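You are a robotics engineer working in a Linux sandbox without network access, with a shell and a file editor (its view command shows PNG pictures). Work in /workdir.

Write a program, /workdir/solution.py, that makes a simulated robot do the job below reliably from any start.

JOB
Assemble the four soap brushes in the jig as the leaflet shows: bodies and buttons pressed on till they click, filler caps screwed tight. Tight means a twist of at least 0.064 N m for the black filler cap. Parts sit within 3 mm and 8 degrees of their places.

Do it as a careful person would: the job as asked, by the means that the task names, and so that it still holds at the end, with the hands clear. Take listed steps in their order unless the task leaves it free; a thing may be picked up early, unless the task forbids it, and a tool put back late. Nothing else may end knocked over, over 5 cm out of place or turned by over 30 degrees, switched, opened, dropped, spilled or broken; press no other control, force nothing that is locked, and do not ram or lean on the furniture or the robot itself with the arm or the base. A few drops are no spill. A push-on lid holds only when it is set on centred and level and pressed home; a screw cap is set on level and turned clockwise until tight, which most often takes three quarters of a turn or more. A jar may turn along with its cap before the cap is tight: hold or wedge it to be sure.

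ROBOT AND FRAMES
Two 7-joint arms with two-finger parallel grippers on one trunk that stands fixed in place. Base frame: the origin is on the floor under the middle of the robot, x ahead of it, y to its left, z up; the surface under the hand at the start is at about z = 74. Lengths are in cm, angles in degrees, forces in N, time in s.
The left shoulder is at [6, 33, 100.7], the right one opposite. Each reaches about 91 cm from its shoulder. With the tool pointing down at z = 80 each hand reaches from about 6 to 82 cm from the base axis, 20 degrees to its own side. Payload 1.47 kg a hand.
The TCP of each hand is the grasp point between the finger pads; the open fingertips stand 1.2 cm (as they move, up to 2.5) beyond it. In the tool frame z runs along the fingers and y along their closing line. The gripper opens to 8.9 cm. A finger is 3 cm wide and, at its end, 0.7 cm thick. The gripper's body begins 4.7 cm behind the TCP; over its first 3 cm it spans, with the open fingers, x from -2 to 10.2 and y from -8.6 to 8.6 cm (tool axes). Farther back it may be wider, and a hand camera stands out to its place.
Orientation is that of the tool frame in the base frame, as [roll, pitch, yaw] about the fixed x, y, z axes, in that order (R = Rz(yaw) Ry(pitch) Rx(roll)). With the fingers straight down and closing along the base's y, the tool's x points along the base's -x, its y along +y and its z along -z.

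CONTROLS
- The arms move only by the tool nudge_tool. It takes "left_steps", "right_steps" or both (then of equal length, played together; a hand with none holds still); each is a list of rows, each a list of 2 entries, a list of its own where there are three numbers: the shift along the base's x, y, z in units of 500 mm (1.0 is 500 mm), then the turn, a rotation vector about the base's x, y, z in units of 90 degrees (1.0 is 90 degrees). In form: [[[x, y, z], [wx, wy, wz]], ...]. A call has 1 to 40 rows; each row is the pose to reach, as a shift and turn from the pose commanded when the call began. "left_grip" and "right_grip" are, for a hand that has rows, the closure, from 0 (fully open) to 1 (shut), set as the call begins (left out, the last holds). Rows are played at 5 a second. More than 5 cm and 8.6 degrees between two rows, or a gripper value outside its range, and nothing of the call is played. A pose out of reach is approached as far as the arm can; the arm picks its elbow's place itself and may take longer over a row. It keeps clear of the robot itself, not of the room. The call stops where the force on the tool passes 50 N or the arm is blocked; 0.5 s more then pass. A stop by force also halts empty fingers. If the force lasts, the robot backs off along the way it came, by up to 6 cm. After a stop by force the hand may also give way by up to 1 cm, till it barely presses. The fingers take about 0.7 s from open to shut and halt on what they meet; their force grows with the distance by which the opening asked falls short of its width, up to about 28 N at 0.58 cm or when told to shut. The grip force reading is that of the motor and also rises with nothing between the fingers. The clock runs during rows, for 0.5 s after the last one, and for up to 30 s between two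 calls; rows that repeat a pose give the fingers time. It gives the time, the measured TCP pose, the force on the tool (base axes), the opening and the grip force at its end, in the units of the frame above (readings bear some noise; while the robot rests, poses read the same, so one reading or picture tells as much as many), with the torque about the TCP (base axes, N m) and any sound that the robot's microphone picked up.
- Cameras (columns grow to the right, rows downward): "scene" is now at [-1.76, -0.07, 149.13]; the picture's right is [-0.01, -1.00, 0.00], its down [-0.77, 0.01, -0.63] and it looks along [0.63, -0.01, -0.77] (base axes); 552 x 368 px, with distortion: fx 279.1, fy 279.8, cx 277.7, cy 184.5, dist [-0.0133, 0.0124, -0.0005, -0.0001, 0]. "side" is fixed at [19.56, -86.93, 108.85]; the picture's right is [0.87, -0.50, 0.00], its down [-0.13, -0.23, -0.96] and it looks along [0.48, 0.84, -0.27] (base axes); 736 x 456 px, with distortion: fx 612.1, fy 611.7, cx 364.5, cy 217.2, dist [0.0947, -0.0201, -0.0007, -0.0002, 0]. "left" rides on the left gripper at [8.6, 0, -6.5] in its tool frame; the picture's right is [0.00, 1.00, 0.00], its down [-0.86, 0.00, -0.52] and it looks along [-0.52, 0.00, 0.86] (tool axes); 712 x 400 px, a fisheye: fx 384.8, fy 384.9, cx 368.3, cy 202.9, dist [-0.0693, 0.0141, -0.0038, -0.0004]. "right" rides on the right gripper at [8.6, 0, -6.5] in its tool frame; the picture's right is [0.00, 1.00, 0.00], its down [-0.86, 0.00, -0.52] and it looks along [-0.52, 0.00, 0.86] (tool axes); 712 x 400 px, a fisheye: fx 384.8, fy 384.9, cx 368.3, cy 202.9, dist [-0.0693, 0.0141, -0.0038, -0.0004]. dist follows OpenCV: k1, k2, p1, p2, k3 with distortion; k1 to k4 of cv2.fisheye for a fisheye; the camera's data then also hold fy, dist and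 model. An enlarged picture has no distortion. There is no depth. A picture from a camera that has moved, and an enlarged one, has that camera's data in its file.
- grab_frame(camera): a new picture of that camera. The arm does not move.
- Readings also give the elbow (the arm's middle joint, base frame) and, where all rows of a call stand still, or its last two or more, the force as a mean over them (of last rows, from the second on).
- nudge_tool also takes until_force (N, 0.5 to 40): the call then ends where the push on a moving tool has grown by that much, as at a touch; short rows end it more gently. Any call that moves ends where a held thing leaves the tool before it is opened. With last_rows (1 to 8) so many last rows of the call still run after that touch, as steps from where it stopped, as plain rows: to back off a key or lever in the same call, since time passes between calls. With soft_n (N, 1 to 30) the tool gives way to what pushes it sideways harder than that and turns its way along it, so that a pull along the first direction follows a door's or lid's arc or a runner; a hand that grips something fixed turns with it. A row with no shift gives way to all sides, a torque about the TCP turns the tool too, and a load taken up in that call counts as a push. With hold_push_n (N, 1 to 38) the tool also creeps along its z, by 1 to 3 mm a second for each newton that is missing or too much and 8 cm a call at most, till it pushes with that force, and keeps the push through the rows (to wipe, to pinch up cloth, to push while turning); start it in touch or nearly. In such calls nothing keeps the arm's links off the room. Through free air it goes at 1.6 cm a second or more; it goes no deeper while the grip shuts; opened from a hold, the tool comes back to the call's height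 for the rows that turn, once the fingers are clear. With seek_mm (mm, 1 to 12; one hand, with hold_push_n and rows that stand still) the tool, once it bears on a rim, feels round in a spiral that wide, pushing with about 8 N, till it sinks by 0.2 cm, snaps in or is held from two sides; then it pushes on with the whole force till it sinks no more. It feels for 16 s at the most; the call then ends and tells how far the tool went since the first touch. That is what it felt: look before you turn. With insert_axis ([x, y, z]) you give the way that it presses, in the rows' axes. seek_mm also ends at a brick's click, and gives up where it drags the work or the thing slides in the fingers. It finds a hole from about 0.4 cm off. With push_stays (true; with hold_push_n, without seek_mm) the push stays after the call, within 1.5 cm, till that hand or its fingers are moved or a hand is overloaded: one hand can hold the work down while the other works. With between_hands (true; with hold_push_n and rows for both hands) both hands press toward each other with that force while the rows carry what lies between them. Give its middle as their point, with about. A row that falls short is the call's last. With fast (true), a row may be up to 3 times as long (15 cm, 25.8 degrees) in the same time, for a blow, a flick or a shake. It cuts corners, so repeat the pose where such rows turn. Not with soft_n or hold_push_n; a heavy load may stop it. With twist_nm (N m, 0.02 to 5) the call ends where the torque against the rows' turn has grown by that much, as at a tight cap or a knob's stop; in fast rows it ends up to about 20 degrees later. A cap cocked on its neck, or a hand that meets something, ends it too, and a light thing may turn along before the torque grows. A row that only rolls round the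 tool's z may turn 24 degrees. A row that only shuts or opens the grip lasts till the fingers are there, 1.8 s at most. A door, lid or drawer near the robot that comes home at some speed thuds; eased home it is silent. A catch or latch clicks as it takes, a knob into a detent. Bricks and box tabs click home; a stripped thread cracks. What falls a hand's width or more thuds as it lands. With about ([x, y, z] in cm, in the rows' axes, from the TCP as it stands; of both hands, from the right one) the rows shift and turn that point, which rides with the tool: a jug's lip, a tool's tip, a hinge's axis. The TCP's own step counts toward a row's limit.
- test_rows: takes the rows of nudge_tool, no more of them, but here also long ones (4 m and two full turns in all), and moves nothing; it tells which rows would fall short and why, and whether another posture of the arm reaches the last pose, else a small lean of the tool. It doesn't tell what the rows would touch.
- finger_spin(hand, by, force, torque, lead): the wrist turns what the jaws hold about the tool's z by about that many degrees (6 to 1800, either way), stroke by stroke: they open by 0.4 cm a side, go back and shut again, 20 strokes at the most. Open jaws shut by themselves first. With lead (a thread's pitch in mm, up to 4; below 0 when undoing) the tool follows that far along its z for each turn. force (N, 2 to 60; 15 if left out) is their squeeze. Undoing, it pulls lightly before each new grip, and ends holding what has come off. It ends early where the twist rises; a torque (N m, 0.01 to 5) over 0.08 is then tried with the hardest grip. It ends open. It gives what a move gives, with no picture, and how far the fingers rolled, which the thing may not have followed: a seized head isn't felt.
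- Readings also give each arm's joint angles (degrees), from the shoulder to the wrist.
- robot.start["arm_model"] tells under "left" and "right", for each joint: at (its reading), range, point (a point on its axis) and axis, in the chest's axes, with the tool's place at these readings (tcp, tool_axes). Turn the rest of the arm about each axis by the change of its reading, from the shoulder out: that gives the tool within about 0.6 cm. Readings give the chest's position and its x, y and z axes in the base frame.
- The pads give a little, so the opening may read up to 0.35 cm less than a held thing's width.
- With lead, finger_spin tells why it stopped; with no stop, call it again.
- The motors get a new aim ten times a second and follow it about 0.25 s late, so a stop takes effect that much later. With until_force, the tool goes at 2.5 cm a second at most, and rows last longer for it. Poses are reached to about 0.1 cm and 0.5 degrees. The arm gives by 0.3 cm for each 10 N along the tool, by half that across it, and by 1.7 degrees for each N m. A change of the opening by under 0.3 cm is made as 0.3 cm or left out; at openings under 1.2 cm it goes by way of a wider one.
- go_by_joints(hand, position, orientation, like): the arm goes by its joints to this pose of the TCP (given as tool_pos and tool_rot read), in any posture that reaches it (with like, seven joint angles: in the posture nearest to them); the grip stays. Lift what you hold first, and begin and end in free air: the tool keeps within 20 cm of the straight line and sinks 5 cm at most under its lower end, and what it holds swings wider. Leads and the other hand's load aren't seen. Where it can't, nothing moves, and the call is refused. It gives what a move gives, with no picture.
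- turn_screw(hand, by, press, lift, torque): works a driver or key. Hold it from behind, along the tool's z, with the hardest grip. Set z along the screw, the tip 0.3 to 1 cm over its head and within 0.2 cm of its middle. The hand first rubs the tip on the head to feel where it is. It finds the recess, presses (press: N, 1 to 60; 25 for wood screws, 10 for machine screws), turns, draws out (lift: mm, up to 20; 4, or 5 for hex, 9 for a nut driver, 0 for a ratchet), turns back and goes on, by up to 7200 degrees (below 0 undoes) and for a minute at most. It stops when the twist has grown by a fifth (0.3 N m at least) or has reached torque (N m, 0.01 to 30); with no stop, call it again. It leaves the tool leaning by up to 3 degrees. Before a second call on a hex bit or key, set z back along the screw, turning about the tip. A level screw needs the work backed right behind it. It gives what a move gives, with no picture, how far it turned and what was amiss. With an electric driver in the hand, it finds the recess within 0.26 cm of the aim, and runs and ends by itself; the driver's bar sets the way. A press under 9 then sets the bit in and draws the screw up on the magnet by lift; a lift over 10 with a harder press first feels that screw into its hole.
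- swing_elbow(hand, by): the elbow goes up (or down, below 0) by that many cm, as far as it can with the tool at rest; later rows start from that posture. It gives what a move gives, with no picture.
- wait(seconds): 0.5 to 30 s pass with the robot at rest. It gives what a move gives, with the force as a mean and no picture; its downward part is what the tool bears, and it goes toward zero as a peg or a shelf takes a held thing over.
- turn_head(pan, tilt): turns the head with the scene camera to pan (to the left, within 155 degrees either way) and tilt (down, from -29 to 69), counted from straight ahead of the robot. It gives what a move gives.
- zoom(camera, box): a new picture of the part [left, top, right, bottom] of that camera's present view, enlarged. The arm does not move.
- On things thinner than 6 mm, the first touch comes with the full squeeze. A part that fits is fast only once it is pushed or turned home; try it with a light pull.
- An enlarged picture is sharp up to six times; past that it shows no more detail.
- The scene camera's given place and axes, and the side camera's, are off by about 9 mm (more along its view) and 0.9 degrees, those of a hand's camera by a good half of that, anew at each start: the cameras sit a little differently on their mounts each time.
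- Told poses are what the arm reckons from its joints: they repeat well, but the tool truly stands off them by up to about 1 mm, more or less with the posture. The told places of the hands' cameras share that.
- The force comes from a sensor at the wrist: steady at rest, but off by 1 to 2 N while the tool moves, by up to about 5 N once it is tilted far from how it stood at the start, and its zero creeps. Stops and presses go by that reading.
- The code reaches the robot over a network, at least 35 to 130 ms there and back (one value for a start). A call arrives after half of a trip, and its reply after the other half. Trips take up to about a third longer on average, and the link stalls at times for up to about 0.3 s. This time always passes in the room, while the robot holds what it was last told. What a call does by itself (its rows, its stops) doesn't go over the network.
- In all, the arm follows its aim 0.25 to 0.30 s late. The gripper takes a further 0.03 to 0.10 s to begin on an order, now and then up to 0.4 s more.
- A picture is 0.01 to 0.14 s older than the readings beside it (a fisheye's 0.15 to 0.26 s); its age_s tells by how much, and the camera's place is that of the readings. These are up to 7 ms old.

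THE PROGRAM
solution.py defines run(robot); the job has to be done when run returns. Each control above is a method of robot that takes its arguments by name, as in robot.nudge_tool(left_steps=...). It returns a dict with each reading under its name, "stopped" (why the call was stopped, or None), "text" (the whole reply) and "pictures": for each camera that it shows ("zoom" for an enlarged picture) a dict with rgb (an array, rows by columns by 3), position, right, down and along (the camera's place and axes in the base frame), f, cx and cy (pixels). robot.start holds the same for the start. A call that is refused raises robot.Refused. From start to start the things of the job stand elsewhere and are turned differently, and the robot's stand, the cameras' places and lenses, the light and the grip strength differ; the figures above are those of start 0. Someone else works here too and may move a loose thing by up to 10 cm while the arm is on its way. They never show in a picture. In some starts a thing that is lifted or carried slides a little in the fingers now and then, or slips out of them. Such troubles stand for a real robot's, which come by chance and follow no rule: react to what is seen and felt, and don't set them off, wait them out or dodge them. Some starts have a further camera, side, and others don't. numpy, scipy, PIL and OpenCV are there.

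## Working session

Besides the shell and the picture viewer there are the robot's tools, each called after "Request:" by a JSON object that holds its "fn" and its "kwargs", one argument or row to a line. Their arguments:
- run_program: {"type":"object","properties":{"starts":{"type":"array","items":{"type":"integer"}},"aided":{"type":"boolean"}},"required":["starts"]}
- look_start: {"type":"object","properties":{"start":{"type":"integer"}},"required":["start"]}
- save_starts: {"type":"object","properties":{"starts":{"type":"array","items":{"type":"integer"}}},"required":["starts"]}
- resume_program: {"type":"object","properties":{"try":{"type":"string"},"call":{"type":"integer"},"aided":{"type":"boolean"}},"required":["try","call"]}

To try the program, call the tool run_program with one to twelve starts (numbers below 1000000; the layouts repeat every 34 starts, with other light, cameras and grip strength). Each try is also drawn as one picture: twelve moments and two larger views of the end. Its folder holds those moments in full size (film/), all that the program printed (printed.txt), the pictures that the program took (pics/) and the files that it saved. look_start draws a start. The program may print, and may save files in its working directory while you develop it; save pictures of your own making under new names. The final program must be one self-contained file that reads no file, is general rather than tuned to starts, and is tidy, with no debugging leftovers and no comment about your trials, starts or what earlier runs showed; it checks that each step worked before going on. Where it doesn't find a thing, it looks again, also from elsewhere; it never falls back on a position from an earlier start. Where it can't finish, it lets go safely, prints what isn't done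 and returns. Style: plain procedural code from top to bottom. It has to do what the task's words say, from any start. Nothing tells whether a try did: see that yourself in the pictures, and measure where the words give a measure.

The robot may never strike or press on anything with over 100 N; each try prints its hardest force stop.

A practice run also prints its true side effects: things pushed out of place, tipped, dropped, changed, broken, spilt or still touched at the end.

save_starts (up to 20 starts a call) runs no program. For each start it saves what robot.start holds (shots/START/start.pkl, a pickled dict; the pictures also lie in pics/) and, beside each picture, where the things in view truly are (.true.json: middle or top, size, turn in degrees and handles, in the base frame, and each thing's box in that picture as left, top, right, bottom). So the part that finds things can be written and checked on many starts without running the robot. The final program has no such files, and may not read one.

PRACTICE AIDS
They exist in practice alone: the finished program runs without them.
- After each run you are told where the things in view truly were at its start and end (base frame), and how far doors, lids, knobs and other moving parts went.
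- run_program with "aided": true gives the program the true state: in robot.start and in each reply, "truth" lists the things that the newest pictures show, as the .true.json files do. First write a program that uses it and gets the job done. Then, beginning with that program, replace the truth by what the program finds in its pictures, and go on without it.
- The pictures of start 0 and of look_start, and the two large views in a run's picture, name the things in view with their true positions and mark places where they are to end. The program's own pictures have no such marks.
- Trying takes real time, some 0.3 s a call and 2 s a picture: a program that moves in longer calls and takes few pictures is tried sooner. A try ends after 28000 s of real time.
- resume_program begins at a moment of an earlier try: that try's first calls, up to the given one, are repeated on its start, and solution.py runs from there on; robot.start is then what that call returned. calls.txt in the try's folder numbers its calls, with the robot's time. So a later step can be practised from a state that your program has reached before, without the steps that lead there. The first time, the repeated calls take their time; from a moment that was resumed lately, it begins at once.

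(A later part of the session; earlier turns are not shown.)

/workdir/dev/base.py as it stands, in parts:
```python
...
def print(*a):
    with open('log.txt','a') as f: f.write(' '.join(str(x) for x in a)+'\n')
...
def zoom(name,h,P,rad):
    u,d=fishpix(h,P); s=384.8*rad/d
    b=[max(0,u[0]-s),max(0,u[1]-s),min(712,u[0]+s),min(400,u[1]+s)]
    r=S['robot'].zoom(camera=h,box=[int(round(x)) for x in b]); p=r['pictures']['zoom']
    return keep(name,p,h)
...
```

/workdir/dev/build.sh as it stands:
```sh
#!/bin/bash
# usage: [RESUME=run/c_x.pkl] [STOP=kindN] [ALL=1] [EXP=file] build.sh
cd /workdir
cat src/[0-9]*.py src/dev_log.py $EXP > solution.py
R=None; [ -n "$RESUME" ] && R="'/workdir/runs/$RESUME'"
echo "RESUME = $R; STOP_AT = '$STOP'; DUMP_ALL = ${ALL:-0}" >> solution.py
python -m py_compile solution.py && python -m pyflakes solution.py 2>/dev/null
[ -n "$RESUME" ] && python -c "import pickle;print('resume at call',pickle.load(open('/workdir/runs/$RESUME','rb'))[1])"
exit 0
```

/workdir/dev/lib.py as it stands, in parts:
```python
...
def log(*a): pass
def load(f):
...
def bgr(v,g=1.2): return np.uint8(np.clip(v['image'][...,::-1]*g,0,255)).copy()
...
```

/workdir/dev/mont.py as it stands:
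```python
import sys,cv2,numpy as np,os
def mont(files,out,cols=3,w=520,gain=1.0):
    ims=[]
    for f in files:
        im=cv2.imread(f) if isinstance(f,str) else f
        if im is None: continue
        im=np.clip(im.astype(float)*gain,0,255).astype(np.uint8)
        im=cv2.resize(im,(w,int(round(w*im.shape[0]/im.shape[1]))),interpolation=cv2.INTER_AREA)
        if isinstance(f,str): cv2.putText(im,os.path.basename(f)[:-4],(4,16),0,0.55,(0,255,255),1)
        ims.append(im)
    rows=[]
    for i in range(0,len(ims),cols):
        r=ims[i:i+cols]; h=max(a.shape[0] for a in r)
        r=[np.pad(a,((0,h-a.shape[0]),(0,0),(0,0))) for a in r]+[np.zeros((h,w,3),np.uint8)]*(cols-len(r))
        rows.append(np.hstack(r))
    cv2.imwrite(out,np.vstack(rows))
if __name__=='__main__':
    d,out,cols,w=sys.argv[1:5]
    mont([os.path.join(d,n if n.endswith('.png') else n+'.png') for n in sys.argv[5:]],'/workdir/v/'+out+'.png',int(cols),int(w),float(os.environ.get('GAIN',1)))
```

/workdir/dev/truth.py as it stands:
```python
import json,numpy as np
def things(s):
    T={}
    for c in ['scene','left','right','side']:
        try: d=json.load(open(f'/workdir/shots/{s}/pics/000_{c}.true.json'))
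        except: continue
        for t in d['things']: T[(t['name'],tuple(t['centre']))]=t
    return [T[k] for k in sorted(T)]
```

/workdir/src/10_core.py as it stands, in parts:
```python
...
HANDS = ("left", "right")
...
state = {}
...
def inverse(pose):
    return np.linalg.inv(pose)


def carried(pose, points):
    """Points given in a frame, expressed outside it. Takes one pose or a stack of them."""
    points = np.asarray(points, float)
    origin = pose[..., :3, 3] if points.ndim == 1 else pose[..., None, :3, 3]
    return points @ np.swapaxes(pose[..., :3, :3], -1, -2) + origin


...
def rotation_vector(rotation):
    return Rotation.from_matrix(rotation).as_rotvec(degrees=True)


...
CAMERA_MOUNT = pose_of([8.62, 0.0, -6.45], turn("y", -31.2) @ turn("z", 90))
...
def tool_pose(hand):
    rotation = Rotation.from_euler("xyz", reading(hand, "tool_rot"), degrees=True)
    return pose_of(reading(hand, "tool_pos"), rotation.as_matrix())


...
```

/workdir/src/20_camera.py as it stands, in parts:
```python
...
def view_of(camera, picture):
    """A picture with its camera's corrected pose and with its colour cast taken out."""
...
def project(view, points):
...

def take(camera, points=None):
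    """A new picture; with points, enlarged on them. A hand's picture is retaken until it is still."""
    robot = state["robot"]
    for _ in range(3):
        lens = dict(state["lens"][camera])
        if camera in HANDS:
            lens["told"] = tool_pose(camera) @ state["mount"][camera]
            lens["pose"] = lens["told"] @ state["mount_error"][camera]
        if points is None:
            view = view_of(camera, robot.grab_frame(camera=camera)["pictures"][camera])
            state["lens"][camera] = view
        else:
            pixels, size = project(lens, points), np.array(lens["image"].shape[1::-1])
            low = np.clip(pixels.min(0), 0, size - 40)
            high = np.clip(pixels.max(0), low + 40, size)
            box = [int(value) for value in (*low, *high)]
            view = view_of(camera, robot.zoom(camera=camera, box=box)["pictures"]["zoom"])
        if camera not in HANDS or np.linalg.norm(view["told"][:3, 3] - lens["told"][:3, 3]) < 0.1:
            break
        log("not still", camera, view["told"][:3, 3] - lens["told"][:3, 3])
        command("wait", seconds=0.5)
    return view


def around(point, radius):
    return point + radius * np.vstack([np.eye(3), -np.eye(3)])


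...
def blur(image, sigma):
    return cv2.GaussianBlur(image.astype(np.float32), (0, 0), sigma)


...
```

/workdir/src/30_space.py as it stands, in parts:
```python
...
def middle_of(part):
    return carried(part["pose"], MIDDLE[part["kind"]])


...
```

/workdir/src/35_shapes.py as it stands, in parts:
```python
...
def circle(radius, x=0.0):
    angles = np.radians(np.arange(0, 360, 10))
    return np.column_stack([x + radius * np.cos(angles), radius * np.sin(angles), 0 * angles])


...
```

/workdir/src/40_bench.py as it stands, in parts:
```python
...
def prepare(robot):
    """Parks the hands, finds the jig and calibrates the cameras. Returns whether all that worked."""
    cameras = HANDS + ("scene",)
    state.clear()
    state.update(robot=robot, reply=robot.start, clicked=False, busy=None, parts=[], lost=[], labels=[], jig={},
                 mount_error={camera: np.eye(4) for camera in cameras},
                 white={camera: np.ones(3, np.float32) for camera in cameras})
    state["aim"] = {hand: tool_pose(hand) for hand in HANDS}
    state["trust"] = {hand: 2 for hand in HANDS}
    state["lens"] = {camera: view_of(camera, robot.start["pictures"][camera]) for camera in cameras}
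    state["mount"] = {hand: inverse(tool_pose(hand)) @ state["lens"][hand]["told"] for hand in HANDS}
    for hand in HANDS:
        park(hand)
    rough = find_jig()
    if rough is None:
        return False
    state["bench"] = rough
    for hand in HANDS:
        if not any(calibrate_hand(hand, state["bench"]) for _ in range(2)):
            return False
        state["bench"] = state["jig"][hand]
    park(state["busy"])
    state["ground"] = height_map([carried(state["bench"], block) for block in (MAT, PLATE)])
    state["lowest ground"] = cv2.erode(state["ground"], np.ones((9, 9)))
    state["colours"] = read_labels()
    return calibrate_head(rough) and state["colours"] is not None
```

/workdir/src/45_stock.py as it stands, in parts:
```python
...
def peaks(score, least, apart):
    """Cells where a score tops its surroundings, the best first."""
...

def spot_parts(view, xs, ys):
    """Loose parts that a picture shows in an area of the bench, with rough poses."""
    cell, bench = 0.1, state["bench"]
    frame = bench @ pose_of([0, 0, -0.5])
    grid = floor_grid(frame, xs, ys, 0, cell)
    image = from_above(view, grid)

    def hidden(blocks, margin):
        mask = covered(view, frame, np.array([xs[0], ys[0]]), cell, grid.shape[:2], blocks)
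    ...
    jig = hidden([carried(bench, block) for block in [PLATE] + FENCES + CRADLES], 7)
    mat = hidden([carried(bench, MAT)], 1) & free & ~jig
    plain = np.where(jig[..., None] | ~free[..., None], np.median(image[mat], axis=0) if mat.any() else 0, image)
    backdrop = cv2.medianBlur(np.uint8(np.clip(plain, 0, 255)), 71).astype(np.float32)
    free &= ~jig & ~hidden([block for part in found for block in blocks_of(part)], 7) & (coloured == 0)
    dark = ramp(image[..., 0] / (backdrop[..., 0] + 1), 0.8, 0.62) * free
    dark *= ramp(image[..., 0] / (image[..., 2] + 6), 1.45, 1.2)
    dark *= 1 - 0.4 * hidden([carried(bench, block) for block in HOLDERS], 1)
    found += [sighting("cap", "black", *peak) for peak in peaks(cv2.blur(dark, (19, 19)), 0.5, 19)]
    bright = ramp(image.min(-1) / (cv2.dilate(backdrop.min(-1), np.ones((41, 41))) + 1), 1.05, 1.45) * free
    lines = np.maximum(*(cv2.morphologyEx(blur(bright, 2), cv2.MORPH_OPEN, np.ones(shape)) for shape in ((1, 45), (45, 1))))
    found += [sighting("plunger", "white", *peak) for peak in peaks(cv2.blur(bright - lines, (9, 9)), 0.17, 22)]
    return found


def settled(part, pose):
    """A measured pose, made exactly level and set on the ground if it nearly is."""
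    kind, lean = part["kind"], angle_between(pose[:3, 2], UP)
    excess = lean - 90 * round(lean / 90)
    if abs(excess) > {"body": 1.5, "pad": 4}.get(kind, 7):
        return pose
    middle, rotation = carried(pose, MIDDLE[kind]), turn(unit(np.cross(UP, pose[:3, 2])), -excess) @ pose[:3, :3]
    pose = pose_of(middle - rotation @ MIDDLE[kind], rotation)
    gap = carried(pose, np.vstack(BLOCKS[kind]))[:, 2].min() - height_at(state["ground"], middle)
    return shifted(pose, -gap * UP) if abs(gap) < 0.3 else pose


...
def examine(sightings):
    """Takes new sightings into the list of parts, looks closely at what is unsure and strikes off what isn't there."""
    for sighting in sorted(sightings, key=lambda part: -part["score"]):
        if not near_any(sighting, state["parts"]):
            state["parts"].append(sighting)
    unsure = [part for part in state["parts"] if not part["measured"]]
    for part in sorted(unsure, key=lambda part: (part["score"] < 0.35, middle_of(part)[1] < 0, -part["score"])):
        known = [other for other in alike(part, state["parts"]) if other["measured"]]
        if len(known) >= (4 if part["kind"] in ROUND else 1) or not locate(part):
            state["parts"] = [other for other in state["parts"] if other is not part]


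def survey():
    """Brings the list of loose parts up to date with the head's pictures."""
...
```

```bash
cd /workdir; grep -v "dump d" runs/012_start4/log.txt | grep -v "   push" | cut -c1-230 | head -120
```

```text
  17.6 #8 not still left [0.   0.15 0.02]
  18.7 #10 not still left [0.   0.15 0.03]
  19.8 #12 not still left [0.   0.15 0.02]
  24.9 #15 not still left [-0.02  0.15  0.03]
  26.0 #17 not still left [-0.01  0.15  0.03]
  27.1 #19 not still left [-0.01  0.15  0.03]
  30.9 #22 not still left [-0.04  0.21  0.  ]
  32.0 #24 not still left [-0.03  0.17  0.02]
  33.2 #26 not still left [-0.02  0.17  0.02]
  36.7 #29 not still left [0.12 0.17 0.01]
  37.9 #31 not still left [0.12 0.18 0.02]
  39.0 #33 not still left [0.12 0.18 0.02]
  43.0 #36 not still left [0.11 0.12 0.02]
  44.1 #38 not still left [0.12 0.12 0.03]
  45.2 #40 not still left [0.12 0.12 0.03]
  48.8 #43 not still left [0.09 0.05 0.02]
  49.9 #45 not still left [0.09 0.05 0.02]
  51.0 #47 not still left [0.09 0.05 0.02]
  52.1 #48 cal left 0.16 [4, 4, 4, 4, 2, 3] [56.05 14.55 75.98] -0.09
  67.7 #55 not still right [-0.11 -0.05 -0.02]
  68.8 #57 not still right [-0.11 -0.05 -0.02]
  69.9 #59 not still right [-0.11 -0.05 -0.02]
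  79.0 #66 cal right 0.15 [4, 4, 4, 4, 2, 3] [55.98 14.48 76.03] 0.16
  83.7 #70 survey [('pad', 4), ('body', 4), ('plunger', 11), ('button', 4), ('cap', 16)]
  89.2 #72 not still left [0.04 0.15 0.03]
  90.3 #74 not still left [0.06 0.15 0.03]
  91.4 #76 not still left [0.06 0.15 0.03]
  95.4 #79 not still left [ 0.1   0.18 -0.  ]
  96.6 #81 not still left [ 0.09  0.18 -0.01]
  97.7 #83 not still left [ 0.09  0.18 -0.  ]
  98.8 #84 locate pad blue left [77.16  8.8  75.78] 1.70 -> [77.25  8.94 73.72] tilt 0.3 dir -44 yaw 58.6 share 0.89 | err [-0.05  0.04 -0.28] true tilt 0 yaw -121.0
 104.8 #86 not still left [0.06 0.17 0.06]
 105.9 #88 not still left [0.07 0.17 0.05]
 107.1 #90 not still left [0.07 0.17 0.05]
 111.3 #93 not still left [0.14 0.06 0.02]
 112.4 #95 not still left [0.14 0.06 0.03]
 113.5 #97 not still left [0.14 0.06 0.03]
 114.7 #98 locate body green left [61.   45.51 75.83] 1.70 -> [56.01 45.77 74.87] tilt 0.2 dir -89 yaw -0.1 share 0.86 | err [ 0.06  0.05 -0.03] true tilt 0 yaw 0.0
 121.7 #100 not still left [0.05 0.16 0.02]
 122.8 #102 not still left [0.05 0.15 0.02]
 123.9 #104 not still left [0.05 0.15 0.02]
 128.3 #107 not still left [0.11 0.09 0.03]
 129.5 #109 not still left [0.11 0.08 0.02]
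 130.6 #111 not still left [0.11 0.09 0.02]
 131.7 #112 locate body blue left [60.93 33.54 75.83] 1.70 -> [56.03 33.79 74.9 ] tilt 1.3 dir -98 yaw -0.1 share 0.84 | err [0.07 0.05 0.02] true tilt 0 yaw 0.0
 139.8 #114 not still left [0.05 0.17 0.03]
 141.0 #116 not still left [0.06 0.18 0.02]
 142.1 #118 not still left [0.06 0.18 0.03]
 146.6 #121 not still left [0.12 0.11 0.04]
 147.7 #123 not still left [0.13 0.11 0.05]
 148.8 #125 not still left [0.14 0.1  0.03]
 149.9 #126 locate body pink left [60.88 51.34 75.83] 1.70 -> [56.03 51.78 74.92] tilt 0.3 dir -98 yaw -0.1 share 0.87 | err [0.08 0.06 0.02] true tilt 0 yaw 0.0
 156.8 #128 not still left [0.1  0.15 0.03]
 158.0 #130 not still left [0.1  0.15 0.03]
 159.1 #132 not still left [0.1  0.15 0.03]
 163.5 #135 not still left [0.1  0.1  0.04]
 164.7 #137 not still left [0.11 0.1  0.04]
 165.9 #139 not still left [0.11 0.1  0.04]
 167.0 #140 locate body yellow left [60.82 39.67 75.83] 1.70 -> [56.05 39.79 74.94] tilt 1.2 dir -99 yaw -0.1 share 0.88 | err [ 0.1  -5.95  0.05] true tilt 0 yaw 0.0
 174.7 #142 not still left [0.11 0.14 0.05]
 175.8 #144 not still left [0.13 0.15 0.05]
 176.9 #146 not still left [0.13 0.15 0.06]
 181.3 #149 not still left [0.1  0.02 0.01]
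 182.4 #151 not still left [0.1  0.02 0.01]
 183.5 #153 not still left [0.1  0.02 0.01]
 184.7 #154 locate cap black left [48.97 11.79 74.63] 1.70 -> [49.64 13.32 74.97] tilt 82.7 dir -0 yaw 0.1 share 0.25 | err [-2.66 18.32 -0.54] true tilt 0 yaw 0.0
 190.9 #156 not still left [0.03 0.15 0.05]
 192.1 #158 not still left [0.01 0.16 0.06]
 193.3 #160 not still left [0.01 0.16 0.06]
 194.4 #161 locate cap black left [48.97 11.79 74.63] 1.70 -> [51.31 11.96 74.73] tilt 76.6 dir 179 yaw -24.9 share 0.04 | err [-2.37 16.97 -0.7 ] true tilt 0 yaw 0.0
 199.2 #163 not still left [0.1  0.13 0.04]
 200.3 #165 not still left [0.1  0.11 0.03]
 201.5 #167 not still left [0.1  0.11 0.03]
 205.9 #170 not still left [0.1  0.03 0.05]
 207.0 #172 not still left [0.1  0.03 0.04]
 208.2 #174 not still left [0.1  0.03 0.04]
 209.4 #175 locate cap black left [49.05 16.54 74.63] 1.70 -> [51.29 18.12 75.54] tilt 99.0 dir -179 yaw 134.6 share 0.31 | err [-2.4  23.11 -0.17] true tilt 0 yaw 0.0
 215.8 #177 not still left [-0.03  0.15  0.05]
 216.9 #179 not still left [-0.02  0.13  0.05]
 218.1 #181 not still left [-0.02  0.13  0.05]
 219.2 #182 locate cap black left [49.05 16.54 74.63] 1.70 -> [49.96 18.14 75.4 ] tilt 94.0 dir -19 yaw 56.9 share 0.10 | err [-2.38 22.92 -0.25] true tilt 0 yaw 0.0
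 223.9 #184 not still left [0.09 0.14 0.03]
 225.0 #186 not still left [0.08 0.15 0.03]
 226.2 #188 not still left [0.09 0.15 0.03]
 230.6 #191 not still left [0.13 0.03 0.03]
 231.7 #193 not still left [0.14 0.04 0.02]
 232.8 #195 not still left [0.14 0.04 0.02]
 233.9 #196 locate cap black left [48.9  34.04 74.63] 1.70 -> [48.44 33.02 75.68] tilt 99.4 dir 1 yaw 4.2 share -0.13 | err [-3.87 38.03 -0.04] true tilt 0 yaw 0.0
 240.2 #198 not still left [-0.01  0.15  0.04]
 241.3 #200 not still left [-0.    0.15  0.04]
 242.4 #202 not still left [-0.    0.15  0.04]
 243.6 #203 locate cap black left [48.9  34.04 74.63] 1.70 -> [48.44 32.34 75.69] tilt 95.5 dir -1 yaw 17.0 share -0.13 | err [-3.87 37.33  0.03] true tilt 0 yaw 0.0
 248.9 #205 not still left [0.1  0.14 0.03]
 250.1 #207 not still left [0.1  0.14 0.04]
 251.2 #209 not still left [0.1  0.14 0.04]
 255.6 #212 not still left [0.14 0.08 0.01]
 256.7 #214 not still left [0.14 0.08 0.02]
 257.9 #216 not still left [0.14 0.08 0.01]
 259.0 #217 locate cap black left [48.94 21.19 74.63] 1.70 -> [51.24 19.09 75.55] tilt 91.1 dir 171 yaw 84.7 share 0.35 | err [-2.45 24.2  -0.06] true tilt 0 yaw 0.0
 265.5 #219 not still left [0.02 0.15 0.06]
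 266.6 #221 not still left [0.01 0.15 0.07]
 267.8 #223 not still left [0.01 0.15 0.07]
 268.9 #224 locate cap black left [48.94 21.19 74.63] 1.70 -> [51.36 22.75 74.93] tilt 74.6 dir 180 yaw -173.9 share 0.05 | err [-2.31 27.75 -0.48] true tilt 0 yaw 0.0
 273.7 #226 not still left [0.04 0.17 0.04]
 274.8 #228 not still left [0.04 0.16 0.05]
 276.0 #230 not still left [0.04 0.16 0.04]
 280.3 #233 not still left [-0.03  0.14  0.03]
 281.4 #235 not still left [-0.04  0.13  0.04]
 282.5 #237 not still left [-0.04  0.13  0.03]
 283.7 #238 locate cap black left [48.91 31.92 74.63] 1.70 -> [48.53 30.44 76.  ] tilt 95.7 dir -1 yaw 5.5 share -0.14 | err [-3.77 35.43  0.34] true tilt 0 yaw 0.0
 290.0 #240 not still left [0.14 0.05 0.04]
 291.1 #242 not still left [0.14 0.04 0.03]
 292.2 #244 not still left [0.14 0.04 0.03]
 293.4 #245 locate cap black left [48.91 31.92 74.63] 1.70 -> [48.49 30.18 75.97] tilt 92.5 dir 3 yaw 167.0 share -0.15 | err [-3.82 35.21  0.34] true tilt 0 yaw 0.0
 298.7 #247 not still left [0.03 0.18 0.04]
 299.9 #249 not still left [0.03 0.18 0.05]
 301.0 #251 not still left [0.03 0.18 0.05]
 305.2 #254 not still left [0.12 0.1  0.03]
 306.3 #256 not still left [0.11 0.1  0.03]
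 307.4 #258 not still left [0.11 0.1  0.03]
```

```bash
cd /workdir; cat > /tmp/m.py <<'E'
import sys; sys.path.insert(0,'/workdir/dev')
from lib import *
for run in ('011_start0','011_start3'):
  M={'left':[],'right':[]}
  for f in sorted(glob.glob(f'/workdir/runs/{run}/d*.pkl')):
    d=pickle.load(open(f,'rb'))
    for v in d['views']:
        if v['camera'] in M and 'tool' in v: M[v['camera']].append((inverse(v['tool'])@v['told'])[:3,3])
  st=pickle.load(open(f'/workdir/shots/{run[9:]}/start.pkl','rb')); state['reply']=st
  for h in M:
    m=np.array(M[h]); print(run,h,len(m),m.mean(0),m.std(0),'start',carried(inverse(tool_pose(h)),st['pictures'][h]['position']))
    if run[-1]=='0' and h=='left': print(m)
E
python /tmp/m.py;  grep -v "dump d" runs/012_start4/log.txt | grep -v "not still" | cut -c1-200 | tail -n +22
```

```text
011_start0 left 12 [ 8.62  0.   -6.45] [0. 0. 0.] start [ 8.55  0.   -6.38]
[[ 8.62  0.   -6.45]
 [ 8.62  0.   -6.45]
 [ 8.62  0.   -6.45]
 [ 8.62  0.   -6.45]
 [ 8.62 -0.   -6.45]
 [ 8.62  0.   -6.45]
 [ 8.62  0.   -6.45]
 [ 8.62  0.   -6.45]
 [ 8.62  0.   -6.45]
 [ 8.62  0.   -6.45]
 [ 8.62 -0.   -6.45]
 [ 8.62  0.   -6.45]]
011_start0 right 34 [ 8.62  0.   -6.45] [0. 0. 0.] start [ 8.64  0.01 -6.45]
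011_start3 left 12 [ 8.62  0.   -6.45] [0. 0. 0.] start [ 8.63  0.06 -6.36]
011_start3 right 34 [ 8.62 -0.   -6.45] [0. 0. 0.] start [ 8.63 -0.   -6.46]
 344.4 #287 locate cap black left [49.67 13.61 74.63] 1.70 -> [49.82 15.32 75.61] tilt 88.4 dir -13 yaw 82.9 share 0.25 | err [-2.49 20.16  0.03] true tilt 0 yaw 0.0
 356.6 #296 locate cap black left [66.44 57.66 74.63] 1.70 -> [64.98 58.12 74.83] tilt 77.2 dir -90 yaw 0.3 share -0.13 | err [11.98 62.44 -0.62] true tilt 0 yaw 0.0
 365.1 #303 locate cap black left [66.44 57.66 74.63] 1.70 -> [66.15 58.12 74.9 ] tilt 76.1 dir -90 yaw 0.9 share -0.16 | err [13.15 62.44 -0.53] true tilt 0 yaw 0.0
 380.2 #317 locate plunger white left [49.69 35.35 76.03] 1.70 -> [50.98 33.58 78.38] tilt 90.3 dir 90 yaw 0.1 share 0.28 | err [ 3.38 35.58  3.18] true tilt 0 yaw 19.0
 390.1 #324 locate plunger white left [49.69 35.35 76.03] 1.70 -> [49.27 35.75 75.07] tilt 89.4 dir -90 yaw -0.6 share -0.12 | err [ 1.67 35.35 -0.11] true tilt 0 yaw 19.0
 402.7 #329 locate pad green right [ 68.3  -16.47  76.68] 1.70 -> [ 68.48 -16.64  74.84] tilt 0.2 dir 133 yaw 0.2 share 0.88 | err [-0.03 -0.04 -0.06] true tilt 0 yaw 0.0
 411.1 #333 locate pad pink right [ 67.74 -24.52  76.68] 1.70 -> [ 67.83 -24.45  74.85] tilt 1.3 dir 148 yaw 61.8 share 0.89 | err [ 0.   -0.03 -0.06] true tilt 0 yaw -118.0
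 419.2 #337 locate pad yellow right [ 68.29 -10.77  76.68] 1.70 -> [ 68.47 -10.86  74.79] tilt 0.9 dir 43 yaw -0.1 share 0.89 | err [-0.01 -0.05 -0.11] true tilt 0 yaw 0.0
 428.5 #341 locate plunger white right [ 64.44 -31.22  75.13] 1.70 -> [ 63.82 -30.93  74.02] tilt 0.9 dir -66 yaw 174.1 share 0.86 | err [-0.07 -0.05  0.02] true tilt 0 yaw -90.0
 437.5 #345 locate plunger white right [47.85 -0.83 75.13] 1.70 -> [47.67 -0.95 74.12] tilt 0.3 dir -25 yaw -168.2 share 0.85 | err [ 0.07 -0.15  0.12] true tilt 0 yaw 19.0
 445.2 #349 locate plunger white right [62.97 -4.99 76.03] 1.70 -> [62.45 -5.08 74.94] tilt 1.6 dir 27 yaw -178.2 share 0.79 | err [-0.02 -0.06  0.04] true tilt 0 yaw 0.0
 453.1 #353 locate plunger white right [59.92 -4.21 76.03] 1.70 -> [59.51 -4.24 74.88] tilt 0.6 dir 70 yaw -10.1 share 0.84 | err [ 0.01 -0.03 -0.02] true tilt 0 yaw -137.0
 461.2 #357 locate button orange right [ 48.91 -16.33  74.58] 1.70 -> [ 49.22 -16.45  74.53] tilt 33.8 dir 178 yaw -14.1 share 0.91 | err [-0.04 -0.04 -0.03] true tilt 32 yaw 144.0
 468.6 #361 locate cap black right [ 41.08 -25.06  74.63] 1.70 -> [ 41.07 -25.06  73.99] tilt 1.2 dir -42 yaw -6.9 share 0.84 | err [ -1.82 -13.17  -0.01] true tilt 0 yaw -91.0
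 476.7 #365 locate button orange right [49.19 -7.73 74.58] 1.70 -> [49.44 -7.87 74.69] tilt 37.3 dir 179 yaw -166.4 share 0.91 | err [ 0.04 -0.06  0.01] true tilt 35 yaw 14.0
 484.2 #369 locate cap black right [ 56.63 -16.8   75.53] 1.70 -> [ 57.   -16.96  74.88] tilt 2.8 dir 23 yaw 4.3 share 0.79 | err [  4.03 -11.95  -0.02] true tilt 0 yaw 0.0
 491.9 #373 locate button orange right [ 55.6  -22.89  75.48] 1.70 -> [ 55.77 -22.94  74.85] tilt 0.8 dir -12 yaw 5.4 share 0.92 | err [ 6.88 -6.54  0.4 ] true tilt 32 yaw 144.0
 500.3 #377 locate cap black right [52.4  -5.02 75.53] 1.70 -> [52.99 -4.99 74.9 ] tilt 3.1 dir -71 yaw 5.5 share 0.78 | err [ 0.   -0.03 -0.  ] true tilt 0 yaw 0.0
 508.3 #381 locate cap black right [ 42.25 -11.8   74.63] 1.70 -> [ 42.85 -11.92  73.98] tilt 1.9 dir -35 yaw -65.4 share 0.83 | err [-0.03 -0.04 -0.03] true tilt 0 yaw -91.0
 516.4 #385 locate button orange right [ 57.87 -11.5   75.48] 1.70 -> [ 58.15 -11.51  74.83] tilt 3.1 dir -48 yaw 21.8 share 0.90 | err [-0.02 -0.04 -0.02] true tilt 0 yaw -131.0
 516.4 #385 CHECKPOINT pad0 call 385 real 561 pics 170
 516.4 #385 PLAN pad 0 right cost 3.07 True [ 68.47 -16.64  76.68] tool 25.00 point [0.   0.   1.85] in tool [-0.9   0.    2.09]
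 520.9 #387 hover pad right [ 68.5  -16.75  74.83] tilt 0.0 dir -97 yaw 0.1 moved [ 0.03 -0.11 -0.  ] share 0.89 | err [ 0.   -0.15 -0.07] true tilt 0 yaw 0.0
 524.1 #389 down None [-0.03  0.03 -0.03] [-0.8  0.  -0.4]
 525.1 #390 shut 3.0 27.7 [-0.9  0.  -0.3]
 530.4 #393 in hand [52.   24.38 79.03] tilt 0.2 dir -15 yaw 0.2 moved [ 0.05 -0.02 -0.03] share 0.56 | err [ 0.01 -0.03 -0.07] true tilt 0 yaw 0.0
 532.0 #394   above | pad [56.0, 24.4, 78.8] tilt 0 yaw 0.0 | body [61.3, 33.7, 76.3] tilt 0 yaw 0.0
 532.0 #394      push [55.83 24.35 81.54] [0. 0. 0.] room 1.69 False
 532.8 #395      push [55.81 24.37 81.34] [-0.1  0.2  0. ] room 1.49 False
 533.6 #396      push [55.82 24.36 81.23] [-0.1  0.1  0. ] room 1.38 False
 534.4 #397      push [55.83 24.37 80.99] [0.  0.1 0.3] room 1.14 False
 535.2 #398      push [55.86 24.35 80.88] [0.  0.2 0. ] room 1.03 False
 536.1 #399      push [55.84 24.37 80.66] [0.1 0.2 0. ] room 0.81 False
 536.9 #400      push [55.84 24.37 80.56] [0.3 0.1 0. ] room 0.71 False
 537.7 #401      push [55.83 24.37 80.41] [0.1 0.1 0.1] room 0.56 False
 538.5 #402      push [55.83 24.35 80.24] [ 0.2  0.1 -0.2] room 0.39 False
 539.3 #403      push [55.83 24.35 80.15] [0.3 0.1 1.7] room 0.30 False
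 540.1 #404      push [55.8  24.35 80.15] [-0.1  0.   3.7] room 0.30 False
 540.1 #404 peck (0, 0) height 0.00 gave way [ 0.01 -0.04]
 544.0 #408 seated? [55.9  24.31 76.  ] tilt 0.5 dir -10 yaw 0.0 off [-0.07 -0.03 -0.03] share 0.91 | err [ 0.01 -0.1  -0.1 ] true tilt 0 yaw 0.0
 544.0 #408 RESULT pad 0 True
 544.0 #408 CHECKPOINT pad1 call 408 real 599 pics 173
 544.0 #408 PLAN pad 1 left cost 3.97 True [77.26  8.93 75.78] tool 25.00 point [0.   0.   1.85] in tool [-0.9   0.    2.04]
 558.2 #416 hover pad left [77.3   8.91 73.92] tilt 0.0 dir 164 yaw 58.5 moved [ 0.04 -0.02 -0.  ] share 0.92 | err [-0.    0.01 -0.08] true tilt 0 yaw -121.0
 561.3 #418 down None [-0.01  0.04 -0.05] [-0.5  0.6 -0.4]
 562.9 #419 shut 4.6 27.6 [-0.4  0.7 -0.4]
 571.1 #427 in hand [56.   21.91 78.84] tilt 0.5 dir -67 yaw 179.8 moved [-0.11  0.   -0.15] share 0.86 | err [ 0.01  0.1  -0.16] true tilt 0 yaw -180.0
 573.3 #428   above | pad [56.0, 17.8, 78.9] tilt 1 yaw -180.0 | body [61.3, 33.7, 76.3] tilt 0 yaw 0.0
 573.3 #428      push [56.04 17.9  81.53] [0. 0. 0.] room 1.67 False
 574.1 #429      push [56.03 17.85 81.32] [0.1 0.  0. ] room 1.46 False
 574.9 #430      push [56.03 17.84 81.2 ] [ 0.2 -0.1  0.1] room 1.34 False
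 575.7 #431      push [56.03 17.86 80.98] [0.3 0.1 0. ] room 1.12 False
 576.5 #432      push [56.06 17.85 80.88] [0.2 0.1 0.1] room 1.02 False
 577.4 #433      push [56.04 17.84 80.7 ] [ 0.  -0.1 -0.1] room 0.84 False
 578.2 #434      push [56.05 17.83 80.54] [ 0.1 -0.2  0.1] room 0.68 False
 579.0 #435      push [56.03 17.85 80.43] [-0.1  0.   0. ] room 0.57 False
 579.8 #436      push [56.03 17.85 80.23] [-0.1 -0.2  0. ] room 0.37 False
 580.6 #437      push [56.02 17.85 80.12] [ 0.1 -0.1 -0.1] room 0.26 False
 581.5 #438      push [56.06 17.83 80.08] [-0.5  0.   3.3] room 0.22 False
 582.3 #439      push [56.1  17.82 80.07] [-1.3  0.3  4.4] room 0.21 False
 583.2 #440      push [56.12 17.82 80.07] [-0.5 -0.1  3.9] room 0.21 False
 583.2 #440 peck (0, 0) height -0.09 gave way [ 0.06 -0.04]
 590.7 #449 seated? [56.09 17.77 75.95] tilt 0.8 dir 97 yaw 179.9 off [ 0.04  0.04 -0.03] share 0.95 | err [-0.01  0.09 -0.15] true tilt 0 yaw -180.0
 590.7 #449 RESULT pad 1 True
 590.7 #449 CHECKPOINT pad2 call 449 real 659 pics 182
 590.7 #449 PLAN pad 2 right cost 0.95 True [ 67.79 -24.43  76.68] tool 0.00 point [0.   0.   1.85] in tool [0.   0.   1.91]
 599.1 #452 hover pad right [ 67.79 -24.47  74.83] tilt 0.1 dir 61 yaw 61.8 moved [-0.   -0.04  0.  ] share 0.82 | err [-0.01 -0.07 -0.07] true tilt 0 yaw -118.0
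 602.3 #454 down None [ 0.01 -0.01 -0.  ] [ 0.2  0.4 -0.2]
 603.3 #455 shut 3.0 28.0 [ 0.1  0.2 -0.2]
 608.2 #458 in hand [51.94 11.16 78.89] tilt 2.2 dir -2 yaw 0.1 moved [-0.05 -0.03 -0.13] share 0.75 | err [-0.11 -0.04 -0.21] true tilt 0 yaw -180.0
 610.1 #459   above | pad [56.1, 11.2, 78.9] tilt 2 yaw -180.0 | body [61.3, 33.7, 76.3] tilt 0 yaw 0.0
 610.1 #459      push [55.88 11.16 81.22] [0. 0. 0.] room 1.61 False
 610.9 #460      push [55.9  11.18 81.08] [-0.2 -0.2  0. ] room 1.47 False
 611.7 #461      push [55.91 11.19 80.95] [ 0.  -0.4  0.1] room 1.34 False
 612.5 #462      push [55.88 11.19 80.75] [ 0.1 -0.2  0.3] room 1.14 False
 613.4 #463      push [55.87 11.19 80.63] [ 0.1 -0.1  0.1] room 1.02 False
 614.2 #464      push [55.9 11.2 80.4] [-0.1 -0.2 -0.1] room 0.79 False
 615.0 #465      push [55.89 11.2  80.33] [-0.1 -0.2  0. ] room 0.72 False
 615.8 #466      push [55.89 11.21 80.1 ] [-0.1 -0.1  0. ] room 0.49 False
 616.6 #467      push [55.9  11.19 80.01] [-0.1 -0.2  0.1] room 0.40 False
 617.4 #468      push [55.88 11.2  79.86] [ 0.1 -0.2  1.4] room 0.25 False
 618.2 #469      push [55.88 11.21 79.86] [-0.2 -0.6  3.8] room 0.25 False
 618.2 #469 peck (0, 0) height -0.05 gave way [ 0.   -0.01]
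 622.1 #473 seated? [55.89 11.12 76.07] tilt 4.9 dir -1 yaw 0.3 off [-0.09 -0.07  0.04] share 0.79 | err [-0.1  -0.08 -0.04] true tilt 0 yaw -180.0
 622.1 #473 RESULT pad 2 True
 622.1 #473 CHECKPOINT pad3 call 473 real 704 pics 185
 622.1 #473 PLAN pad 3 right cost 0.16 True [ 68.5  -10.84  76.68] tool 0.00 point [0.   0.   1.85] in tool [0.   0.   1.91]
 625.7 #475 hover pad right [ 68.55 -10.87  74.83] tilt 0.1 dir -1 yaw -0.0 moved [ 0.05 -0.04 -0.  ] share 0.82 | err [ 0.05 -0.07 -0.07] true tilt 0 yaw 0.0
 629.0 #477 down None [0.02 0.01 0.03] [ 0.1  0.2 -0.2]
 630.0 #478 shut 3.0 27.7 [-0.1  0.1  0.2]
 634.1 #481 in hand [52.06  4.54 79.01] tilt 1.1 dir 1 yaw 0.0 moved [-0.02 -0.03 -0.01] share 0.73 | err [ 0.09 -0.06 -0.09] true tilt 0 yaw 0.0
 635.6 #482   above | pad [55.9, 4.7, 78.8] tilt 1 yaw 0.0 | body [61.3, 33.7, 76.3] tilt 0 yaw 0.0
 635.6 #482      push [55.98  4.62 81.19] [0. 0. 0.] room 1.67 False
 636.5 #483      push [55.97  4.63 81.01] [ 0.   0.  -0.1] room 1.49 False
 637.3 #484      push [55.97  4.65 80.88] [0. 0. 0.] room 1.36 False
 638.1 #485      push [55.95  4.64 80.66] [0.  0.2 0. ] room 1.14 False
 638.9 #486      push [55.94  4.64 80.56] [0. 0. 0.] room 1.04 False
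 639.7 #487      push [55.93  4.64 80.37] [-0.1  0.2 -0.2] room 0.85 False
 640.5 #488      push [55.92  4.63 80.22] [-0.3  0.1 -0.1] room 0.70 False
 641.3 #489      push [55.91  4.67 80.  ] [-0.2 -0.2  0.1] room 0.48 False
 642.1 #490      push [55.96  4.63 79.89] [-0.3  0.  -0.1] room 0.37 False
 643.0 #491      push [55.96  4.64 79.86] [-0.6 -0.8  2.2] room 0.34 False
 643.8 #492      push [55.97  4.65 79.86] [-0.9 -0.9  4.1] room 0.34 False
 644.6 #493      push [55.97  4.64 79.86] [-0.3  0.7  3.8] room 0.34 False
 644.6 #493 peck (0, 0) height 0.04 gave way [-0.    0.03]
 648.4 #497 seated? [55.88  4.58 75.99] tilt 1.3 dir -1 yaw 0.5 off [-0.11 -0.04 -0.04] share 0.91 | err [ 0.01 -0.12 -0.11] true tilt 0 yaw 0.0
 648.4 #497 RESULT pad 3 True
 648.4 #497 END real 747 pics 188
```

```bash
cd /workdir; cat > dev/spot.py <<'E'
from lib import *
ims=[]
for f in sys.argv[2:]:
  for f in sorted(glob.glob('/workdir/runs/'+f+'*survey.pkl')):
    D=load(f); v=D['views'][0]
    S=spot_parts(v,D['xs'],D['ys']); im=bgr(v)
    im=cv2.resize(im,None,fx=1.5,fy=1.5,interpolation=cv2.INTER_CUBIC)
    for p in S:
        q=(project(v,middle_of(p))*1.5).astype(int); c={'cap':(0,0,255),'plunger':(255,0,0)}.get(p['kind'],(0,255,255))
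        cv2.circle(im,tuple(map(int,q)),13,c,1); cv2.putText(im,'%d'%(p['score']*100),(int(q[0])+12,int(q[1])),0,0.4,c,1)
    ims.append(im)
h=max(i.shape[0] for i in ims); w=max(i.shape[1] for i in ims)
ims=[cv2.copyMakeBorder(i,0,h-i.shape[0],0,w-i.shape[1],0) for i in ims]
cv2.imwrite(f'/workdir/v/{sys.argv[1]}.png',np.vstack([np.hstack(ims[i:i+2]) for i in range(0,len(ims),2)]))
E
cd dev; python spot.py s 012_start4/
```

```text
(no output)
```

View /workdir/v/s.png

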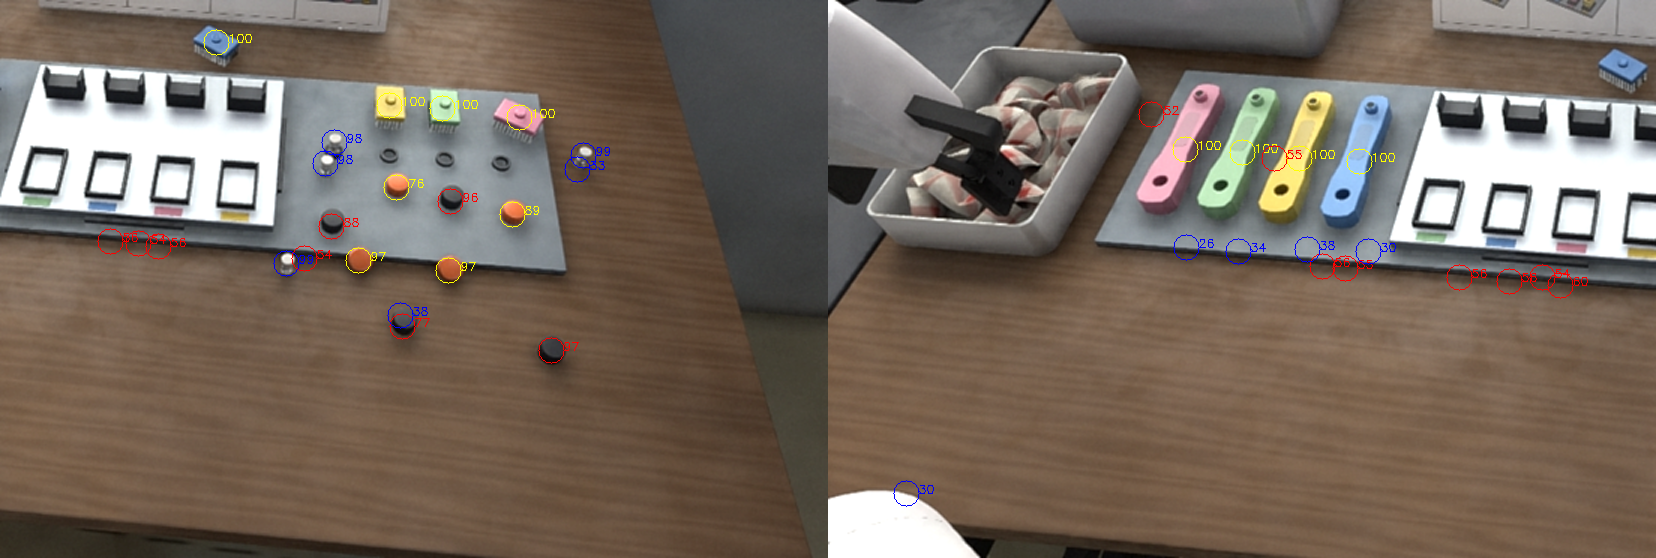

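```bash
cd /workdir; python - <<'E'
s=open('src/45_stock.py').read()
s=s.replace('''def spot_parts(view, xs, ys):''','''def blobs(mask, size):
    """How much of a square of this size a mask fills, not counting long lines such as the mat's edge."""
    lines = [cv2.morphologyEx(blur(mask, 1.5), cv2.MORPH_OPEN, np.ones(shape)) for shape in ((1, 55), (55, 1))]
    return cv2.blur(mask - 0.7 * np.maximum(*lines), (size, size))


def spot_parts(view, xs, ys):''')
s=s.replace('peaks(cv2.blur(dark, (19, 19)), 0.5, 19)','peaks(blobs(dark, 19), 0.4, 19)')
s=s.replace('''    lines = np.maximum(*(cv2.morphologyEx(blur(bright, 2), cv2.MORPH_OPEN, np.ones(shape)) for shape in ((1, 45), (45, 1))))
''','')
s=s.replace('peaks(cv2.blur(bright - lines, (9, 9)), 0.17, 22)','peaks(blobs(bright, 9), 0.2, 22)')
s=s.replace('''key=lambda part: (part["score"] < 0.35, middle_of(part)[1] < 0, -part["score"])):''','''key=lambda part: (-min(part["score"], 0.7), -middle_of(part)[1])):''')
s=s.replace('abs(gap) < 0.3','abs(gap) < 0.4')
open('src/45_stock.py','w').write(s)
s=open('src/20_camera.py').read()
a=s.index('def take('); b=s.index('def around(')
s=s[:a]+'''def take(camera, points=None):
    """A new picture; with points, enlarged on them."""
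    robot, lens = state["robot"], state["lens"][camera]
    if points is None:
        state["lens"][camera] = view_of(camera, robot.grab_frame(camera=camera)["pictures"][camera])
        return state["lens"][camera]
    told = tool_pose(camera) @ CAMERA_MOUNT if camera in HANDS else lens["told"]
    pixels = project(dict(lens, pose=told @ state["mount_error"][camera]), points)
    size = np.array(lens["image"].shape[1::-1])
    low = np.clip(pixels.min(0), 0, size - 40)
    high = np.clip(pixels.max(0), low + 40, size)
    box = [int(value) for value in (*low, *high)]
    view = view_of(camera, robot.zoom(camera=camera, box=box)["pictures"]["zoom"])
    if camera in HANDS: log("      mount", camera, (inverse(tool_pose(camera)) @ view["told"])[:3, 3], rotation_vector((inverse(told) @ view["told"])[:3, :3]))  # DEV
    return view


'''+s[b:]
open('src/20_camera.py','w').write(s)
s=open('src/40_bench.py').read()
s=s.replace('''    state["mount"] = {hand: inverse(tool_pose(hand)) @ state["lens"][hand]["told"] for hand in HANDS}
''','')
open('src/40_bench.py','w').write(s)
E
cd dev; python - <<'E'
from lib import *
for f in sorted(glob.glob('/workdir/runs/012_start4/*survey.pkl')):
    D=load(f); print([(p['kind'][:3],round(p['score'],2)) for p in spot_parts(D['views'][0],D['xs'],D['ys'])])
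E
cd ..; cat > dev/log.sh <<'E'
#!/bin/bash
# usage: log.sh RUN [from-pattern] ; env V=1 shows pushes
f=$(ls -d /workdir/runs/$1* | head -1)/log.txt
P='dump d|   mount|   push|   turn'; [ -n "$V" ] && P='dump d|   mount'
if [ -n "$2" ]; then sed -n "/$2/,\$p" $f; else cat $f; fi | grep -Ev "$P" | cut -c1-${W:-200}
E
ALL=1 dev/build.sh
```

```text
[('pad', 1), ('pad', 1), ('pad', 1), ('pad', 1), ('but', 0.98), ('but', 0.97), ('but', 0.9), ('but', 0.77), ('cap', 0.98), ('cap', 0.97), ('cap', 0.88), ('cap', 0.78), ('cap', 0.48), ('cap', 0.46), ('cap', 0.43), ('cap', 0.43), ('plu', 1.0), ('plu', 1.0), ('plu', 0.99), ('plu', 0.98), ('plu', 0.39), ('plu', 0.21)]
[('bod', 1), ('bod', 1), ('bod', 1), ('bod', 1), ('plu', 0.45), ('plu', 0.42), ('plu', 0.38), ('plu', 0.36), ('plu', 0.31), ('plu', 0.24), ('plu', 0.21), ('plu', 0.21)]
```

Request:
{"fn": "run_program", "kwargs": {
  "starts": [4,6],
  "aided": true
}}

```text
start 4: the program ran to its end; ended at 1113 s after 677 calls; force stops 0; side effects: none; picture: runs/013_start4/film.png
truly, at the start (base frame, cm): green bristle pad middle [68.5, -16.6, 76.2], turned -90.0 degrees; pump plunger middle [62.5, -5.0, 76.1], turned -90.0 degrees; blue bristle pad middle [77.3, 8.9, 75.3], turned 149.0 degrees; pump plunger middle [59.5, -4.2, 76.1], turned 133.0 degrees; pink bristle pad middle [67.8, -24.4, 76.2], turned 152.0 degrees; pump plunger middle [47.6, -0.8, 75.2], turned -71.0 degrees; yellow bristle pad middle [68.5, -10.8, 76.2], turned -90.0 degrees; pump plunger middle [63.9, -30.9, 75.2], turned 180.0 degrees; green brush body middle [61.3, 45.7, 76.3], turned -90.0 degrees; orange button middle [58.2, -11.5, 75.5], turned 139.0 degrees; black filler cap middle [53.0, -5.0, 75.6], turned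 -90.0 degrees; blue brush body middle [61.3, 33.7, 76.3], turned -90.0 degrees; orange button middle [48.9, -16.4, 75.1], turned 54.0 degrees; black filler cap middle [42.9, -11.9, 74.7], turned 179.0 degrees; pink brush body middle [61.3, 51.7, 76.3], turned -90.0 degrees; orange button middle [49.0, -7.8, 75.2], turned -76.0 degrees
truly, at the end (base frame, cm): green bristle pad middle [56.0, 24.4, 77.4], turned -90.0 degrees; pump plunger middle [62.5, -5.0, 76.1], turned -90.0 degrees; blue bristle pad middle [56.1, 17.7, 77.4], turned 90.0 degrees; pump plunger middle [59.5, -4.2, 76.1], turned 133.0 degrees; pink bristle pad middle [56.1, 11.2, 77.4], turned 90.0 degrees; pump plunger middle [56.3, 4.5, 79.9], turned -67.0 degrees; yellow bristle pad middle [56.2, 4.6, 77.4], turned -90.0 degrees; pump plunger middle [63.9, -30.9, 75.2], turned 180.0 degrees; green brush body middle [61.4, 45.7, 76.3], turned -90.0 degrees; orange button middle [56.2, 4.6, 80.9], turned 148.0 degrees; black filler cap middle [67.4, 4.6, 81.0], turned -41.0 degrees; blue brush body middle [61.4, 33.7, 76.3], turned -90.0 degrees; orange button middle [48.9, -16.4, 75.1], turned 54.0 degrees; black filler cap middle [42.9, -11.9, 74.7], turned 179.0 degrees; pink brush body middle [61.3, 51.7, 76.3], turned -90.0 degrees; orange button middle [49.0, -7.8, 75.2], turned -77.0 degrees
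Not done: the green brush, from its body on.
Not done: the blue brush, from its body on.
Not done: the pink brush, from its body on.

start 6: the program ran to its end; ended at 1143 s after 687 calls; force stops 0; side effects: none; picture: runs/013_start6/film.png
truly, at the start (base frame, cm): green bristle pad middle [71.1, -34.9, 76.2], turned -31.0 degrees; pump plunger middle [62.0, -29.4, 76.1], turned -39.0 degrees; blue bristle pad middle [77.5, -16.6, 75.3], turned 71.0 degrees; pump plunger middle [44.6, -14.7, 75.2], turned -176.0 degrees; pink bristle pad middle [73.6, -43.5, 75.9], turned 142.0 degrees; pump plunger middle [62.2, -22.9, 76.1], turned 9.0 degrees; yellow bristle pad middle [67.6, -28.1, 76.2], turned -2.0 degrees; pump plunger middle [65.5, -40.3, 76.1], turned -19.0 degrees; green brush body middle [61.4, 30.7, 76.3], turned -90.0 degrees; orange button middle [57.8, -20.0, 75.5], turned -90.0 degrees; black filler cap middle [47.5, -18.9, 74.7], turned -1.0 degrees; blue brush body middle [61.4, 18.7, 76.3], turned -90.0 degrees; orange button middle [40.8, -18.0, 74.6], turned -3.0 degrees; black filler cap middle [49.9, -26.4, 75.6], turned 169.0 degrees; pink brush body middle [61.4, 36.7, 76.3], turned -90.0 degrees; orange button middle [54.4, -25.8, 75.5], turned 53.0 degrees
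truly, at the end (base frame, cm): green bristle pad middle [56.1, 9.4, 77.4], turned -90.0 degrees; pump plunger middle [56.3, -3.6, 79.9], turned -9.0 degrees; blue bristle pad middle [56.2, 2.9, 77.4], turned 90.0 degrees; pump plunger middle [44.6, -14.7, 75.2], turned -176.0 degrees; pink bristle pad middle [56.2, -3.6, 77.4], turned -90.0 degrees; pump plunger middle [62.2, -22.9, 76.1], turned 9.0 degrees; yellow bristle pad middle [56.1, -10.3, 77.4], turned -90.0 degrees; pump plunger middle [65.5, -40.3, 76.1], turned -19.0 degrees; green brush body middle [61.4, 30.7, 76.3], turned -90.0 degrees; orange button middle [57.8, -20.0, 75.5], turned -90.0 degrees; black filler cap middle [47.5, -18.9, 74.7], turned -1.0 degrees; blue brush body middle [61.4, 18.7, 76.3], turned -90.0 degrees; orange button middle [40.8, -18.0, 74.6], turned -3.0 degrees; black filler cap middle [49.9, -26.4, 75.6], turned 169.0 degrees; pink brush body middle [61.6, -3.7, 79.6], turned -91.0 degrees; orange button middle [56.2, -3.6, 80.9], turned 79.0 degrees
Not done: the green brush, from its body on.
Not done: the blue brush, from its body on.
Not done: the yellow brush, from its body on.
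```

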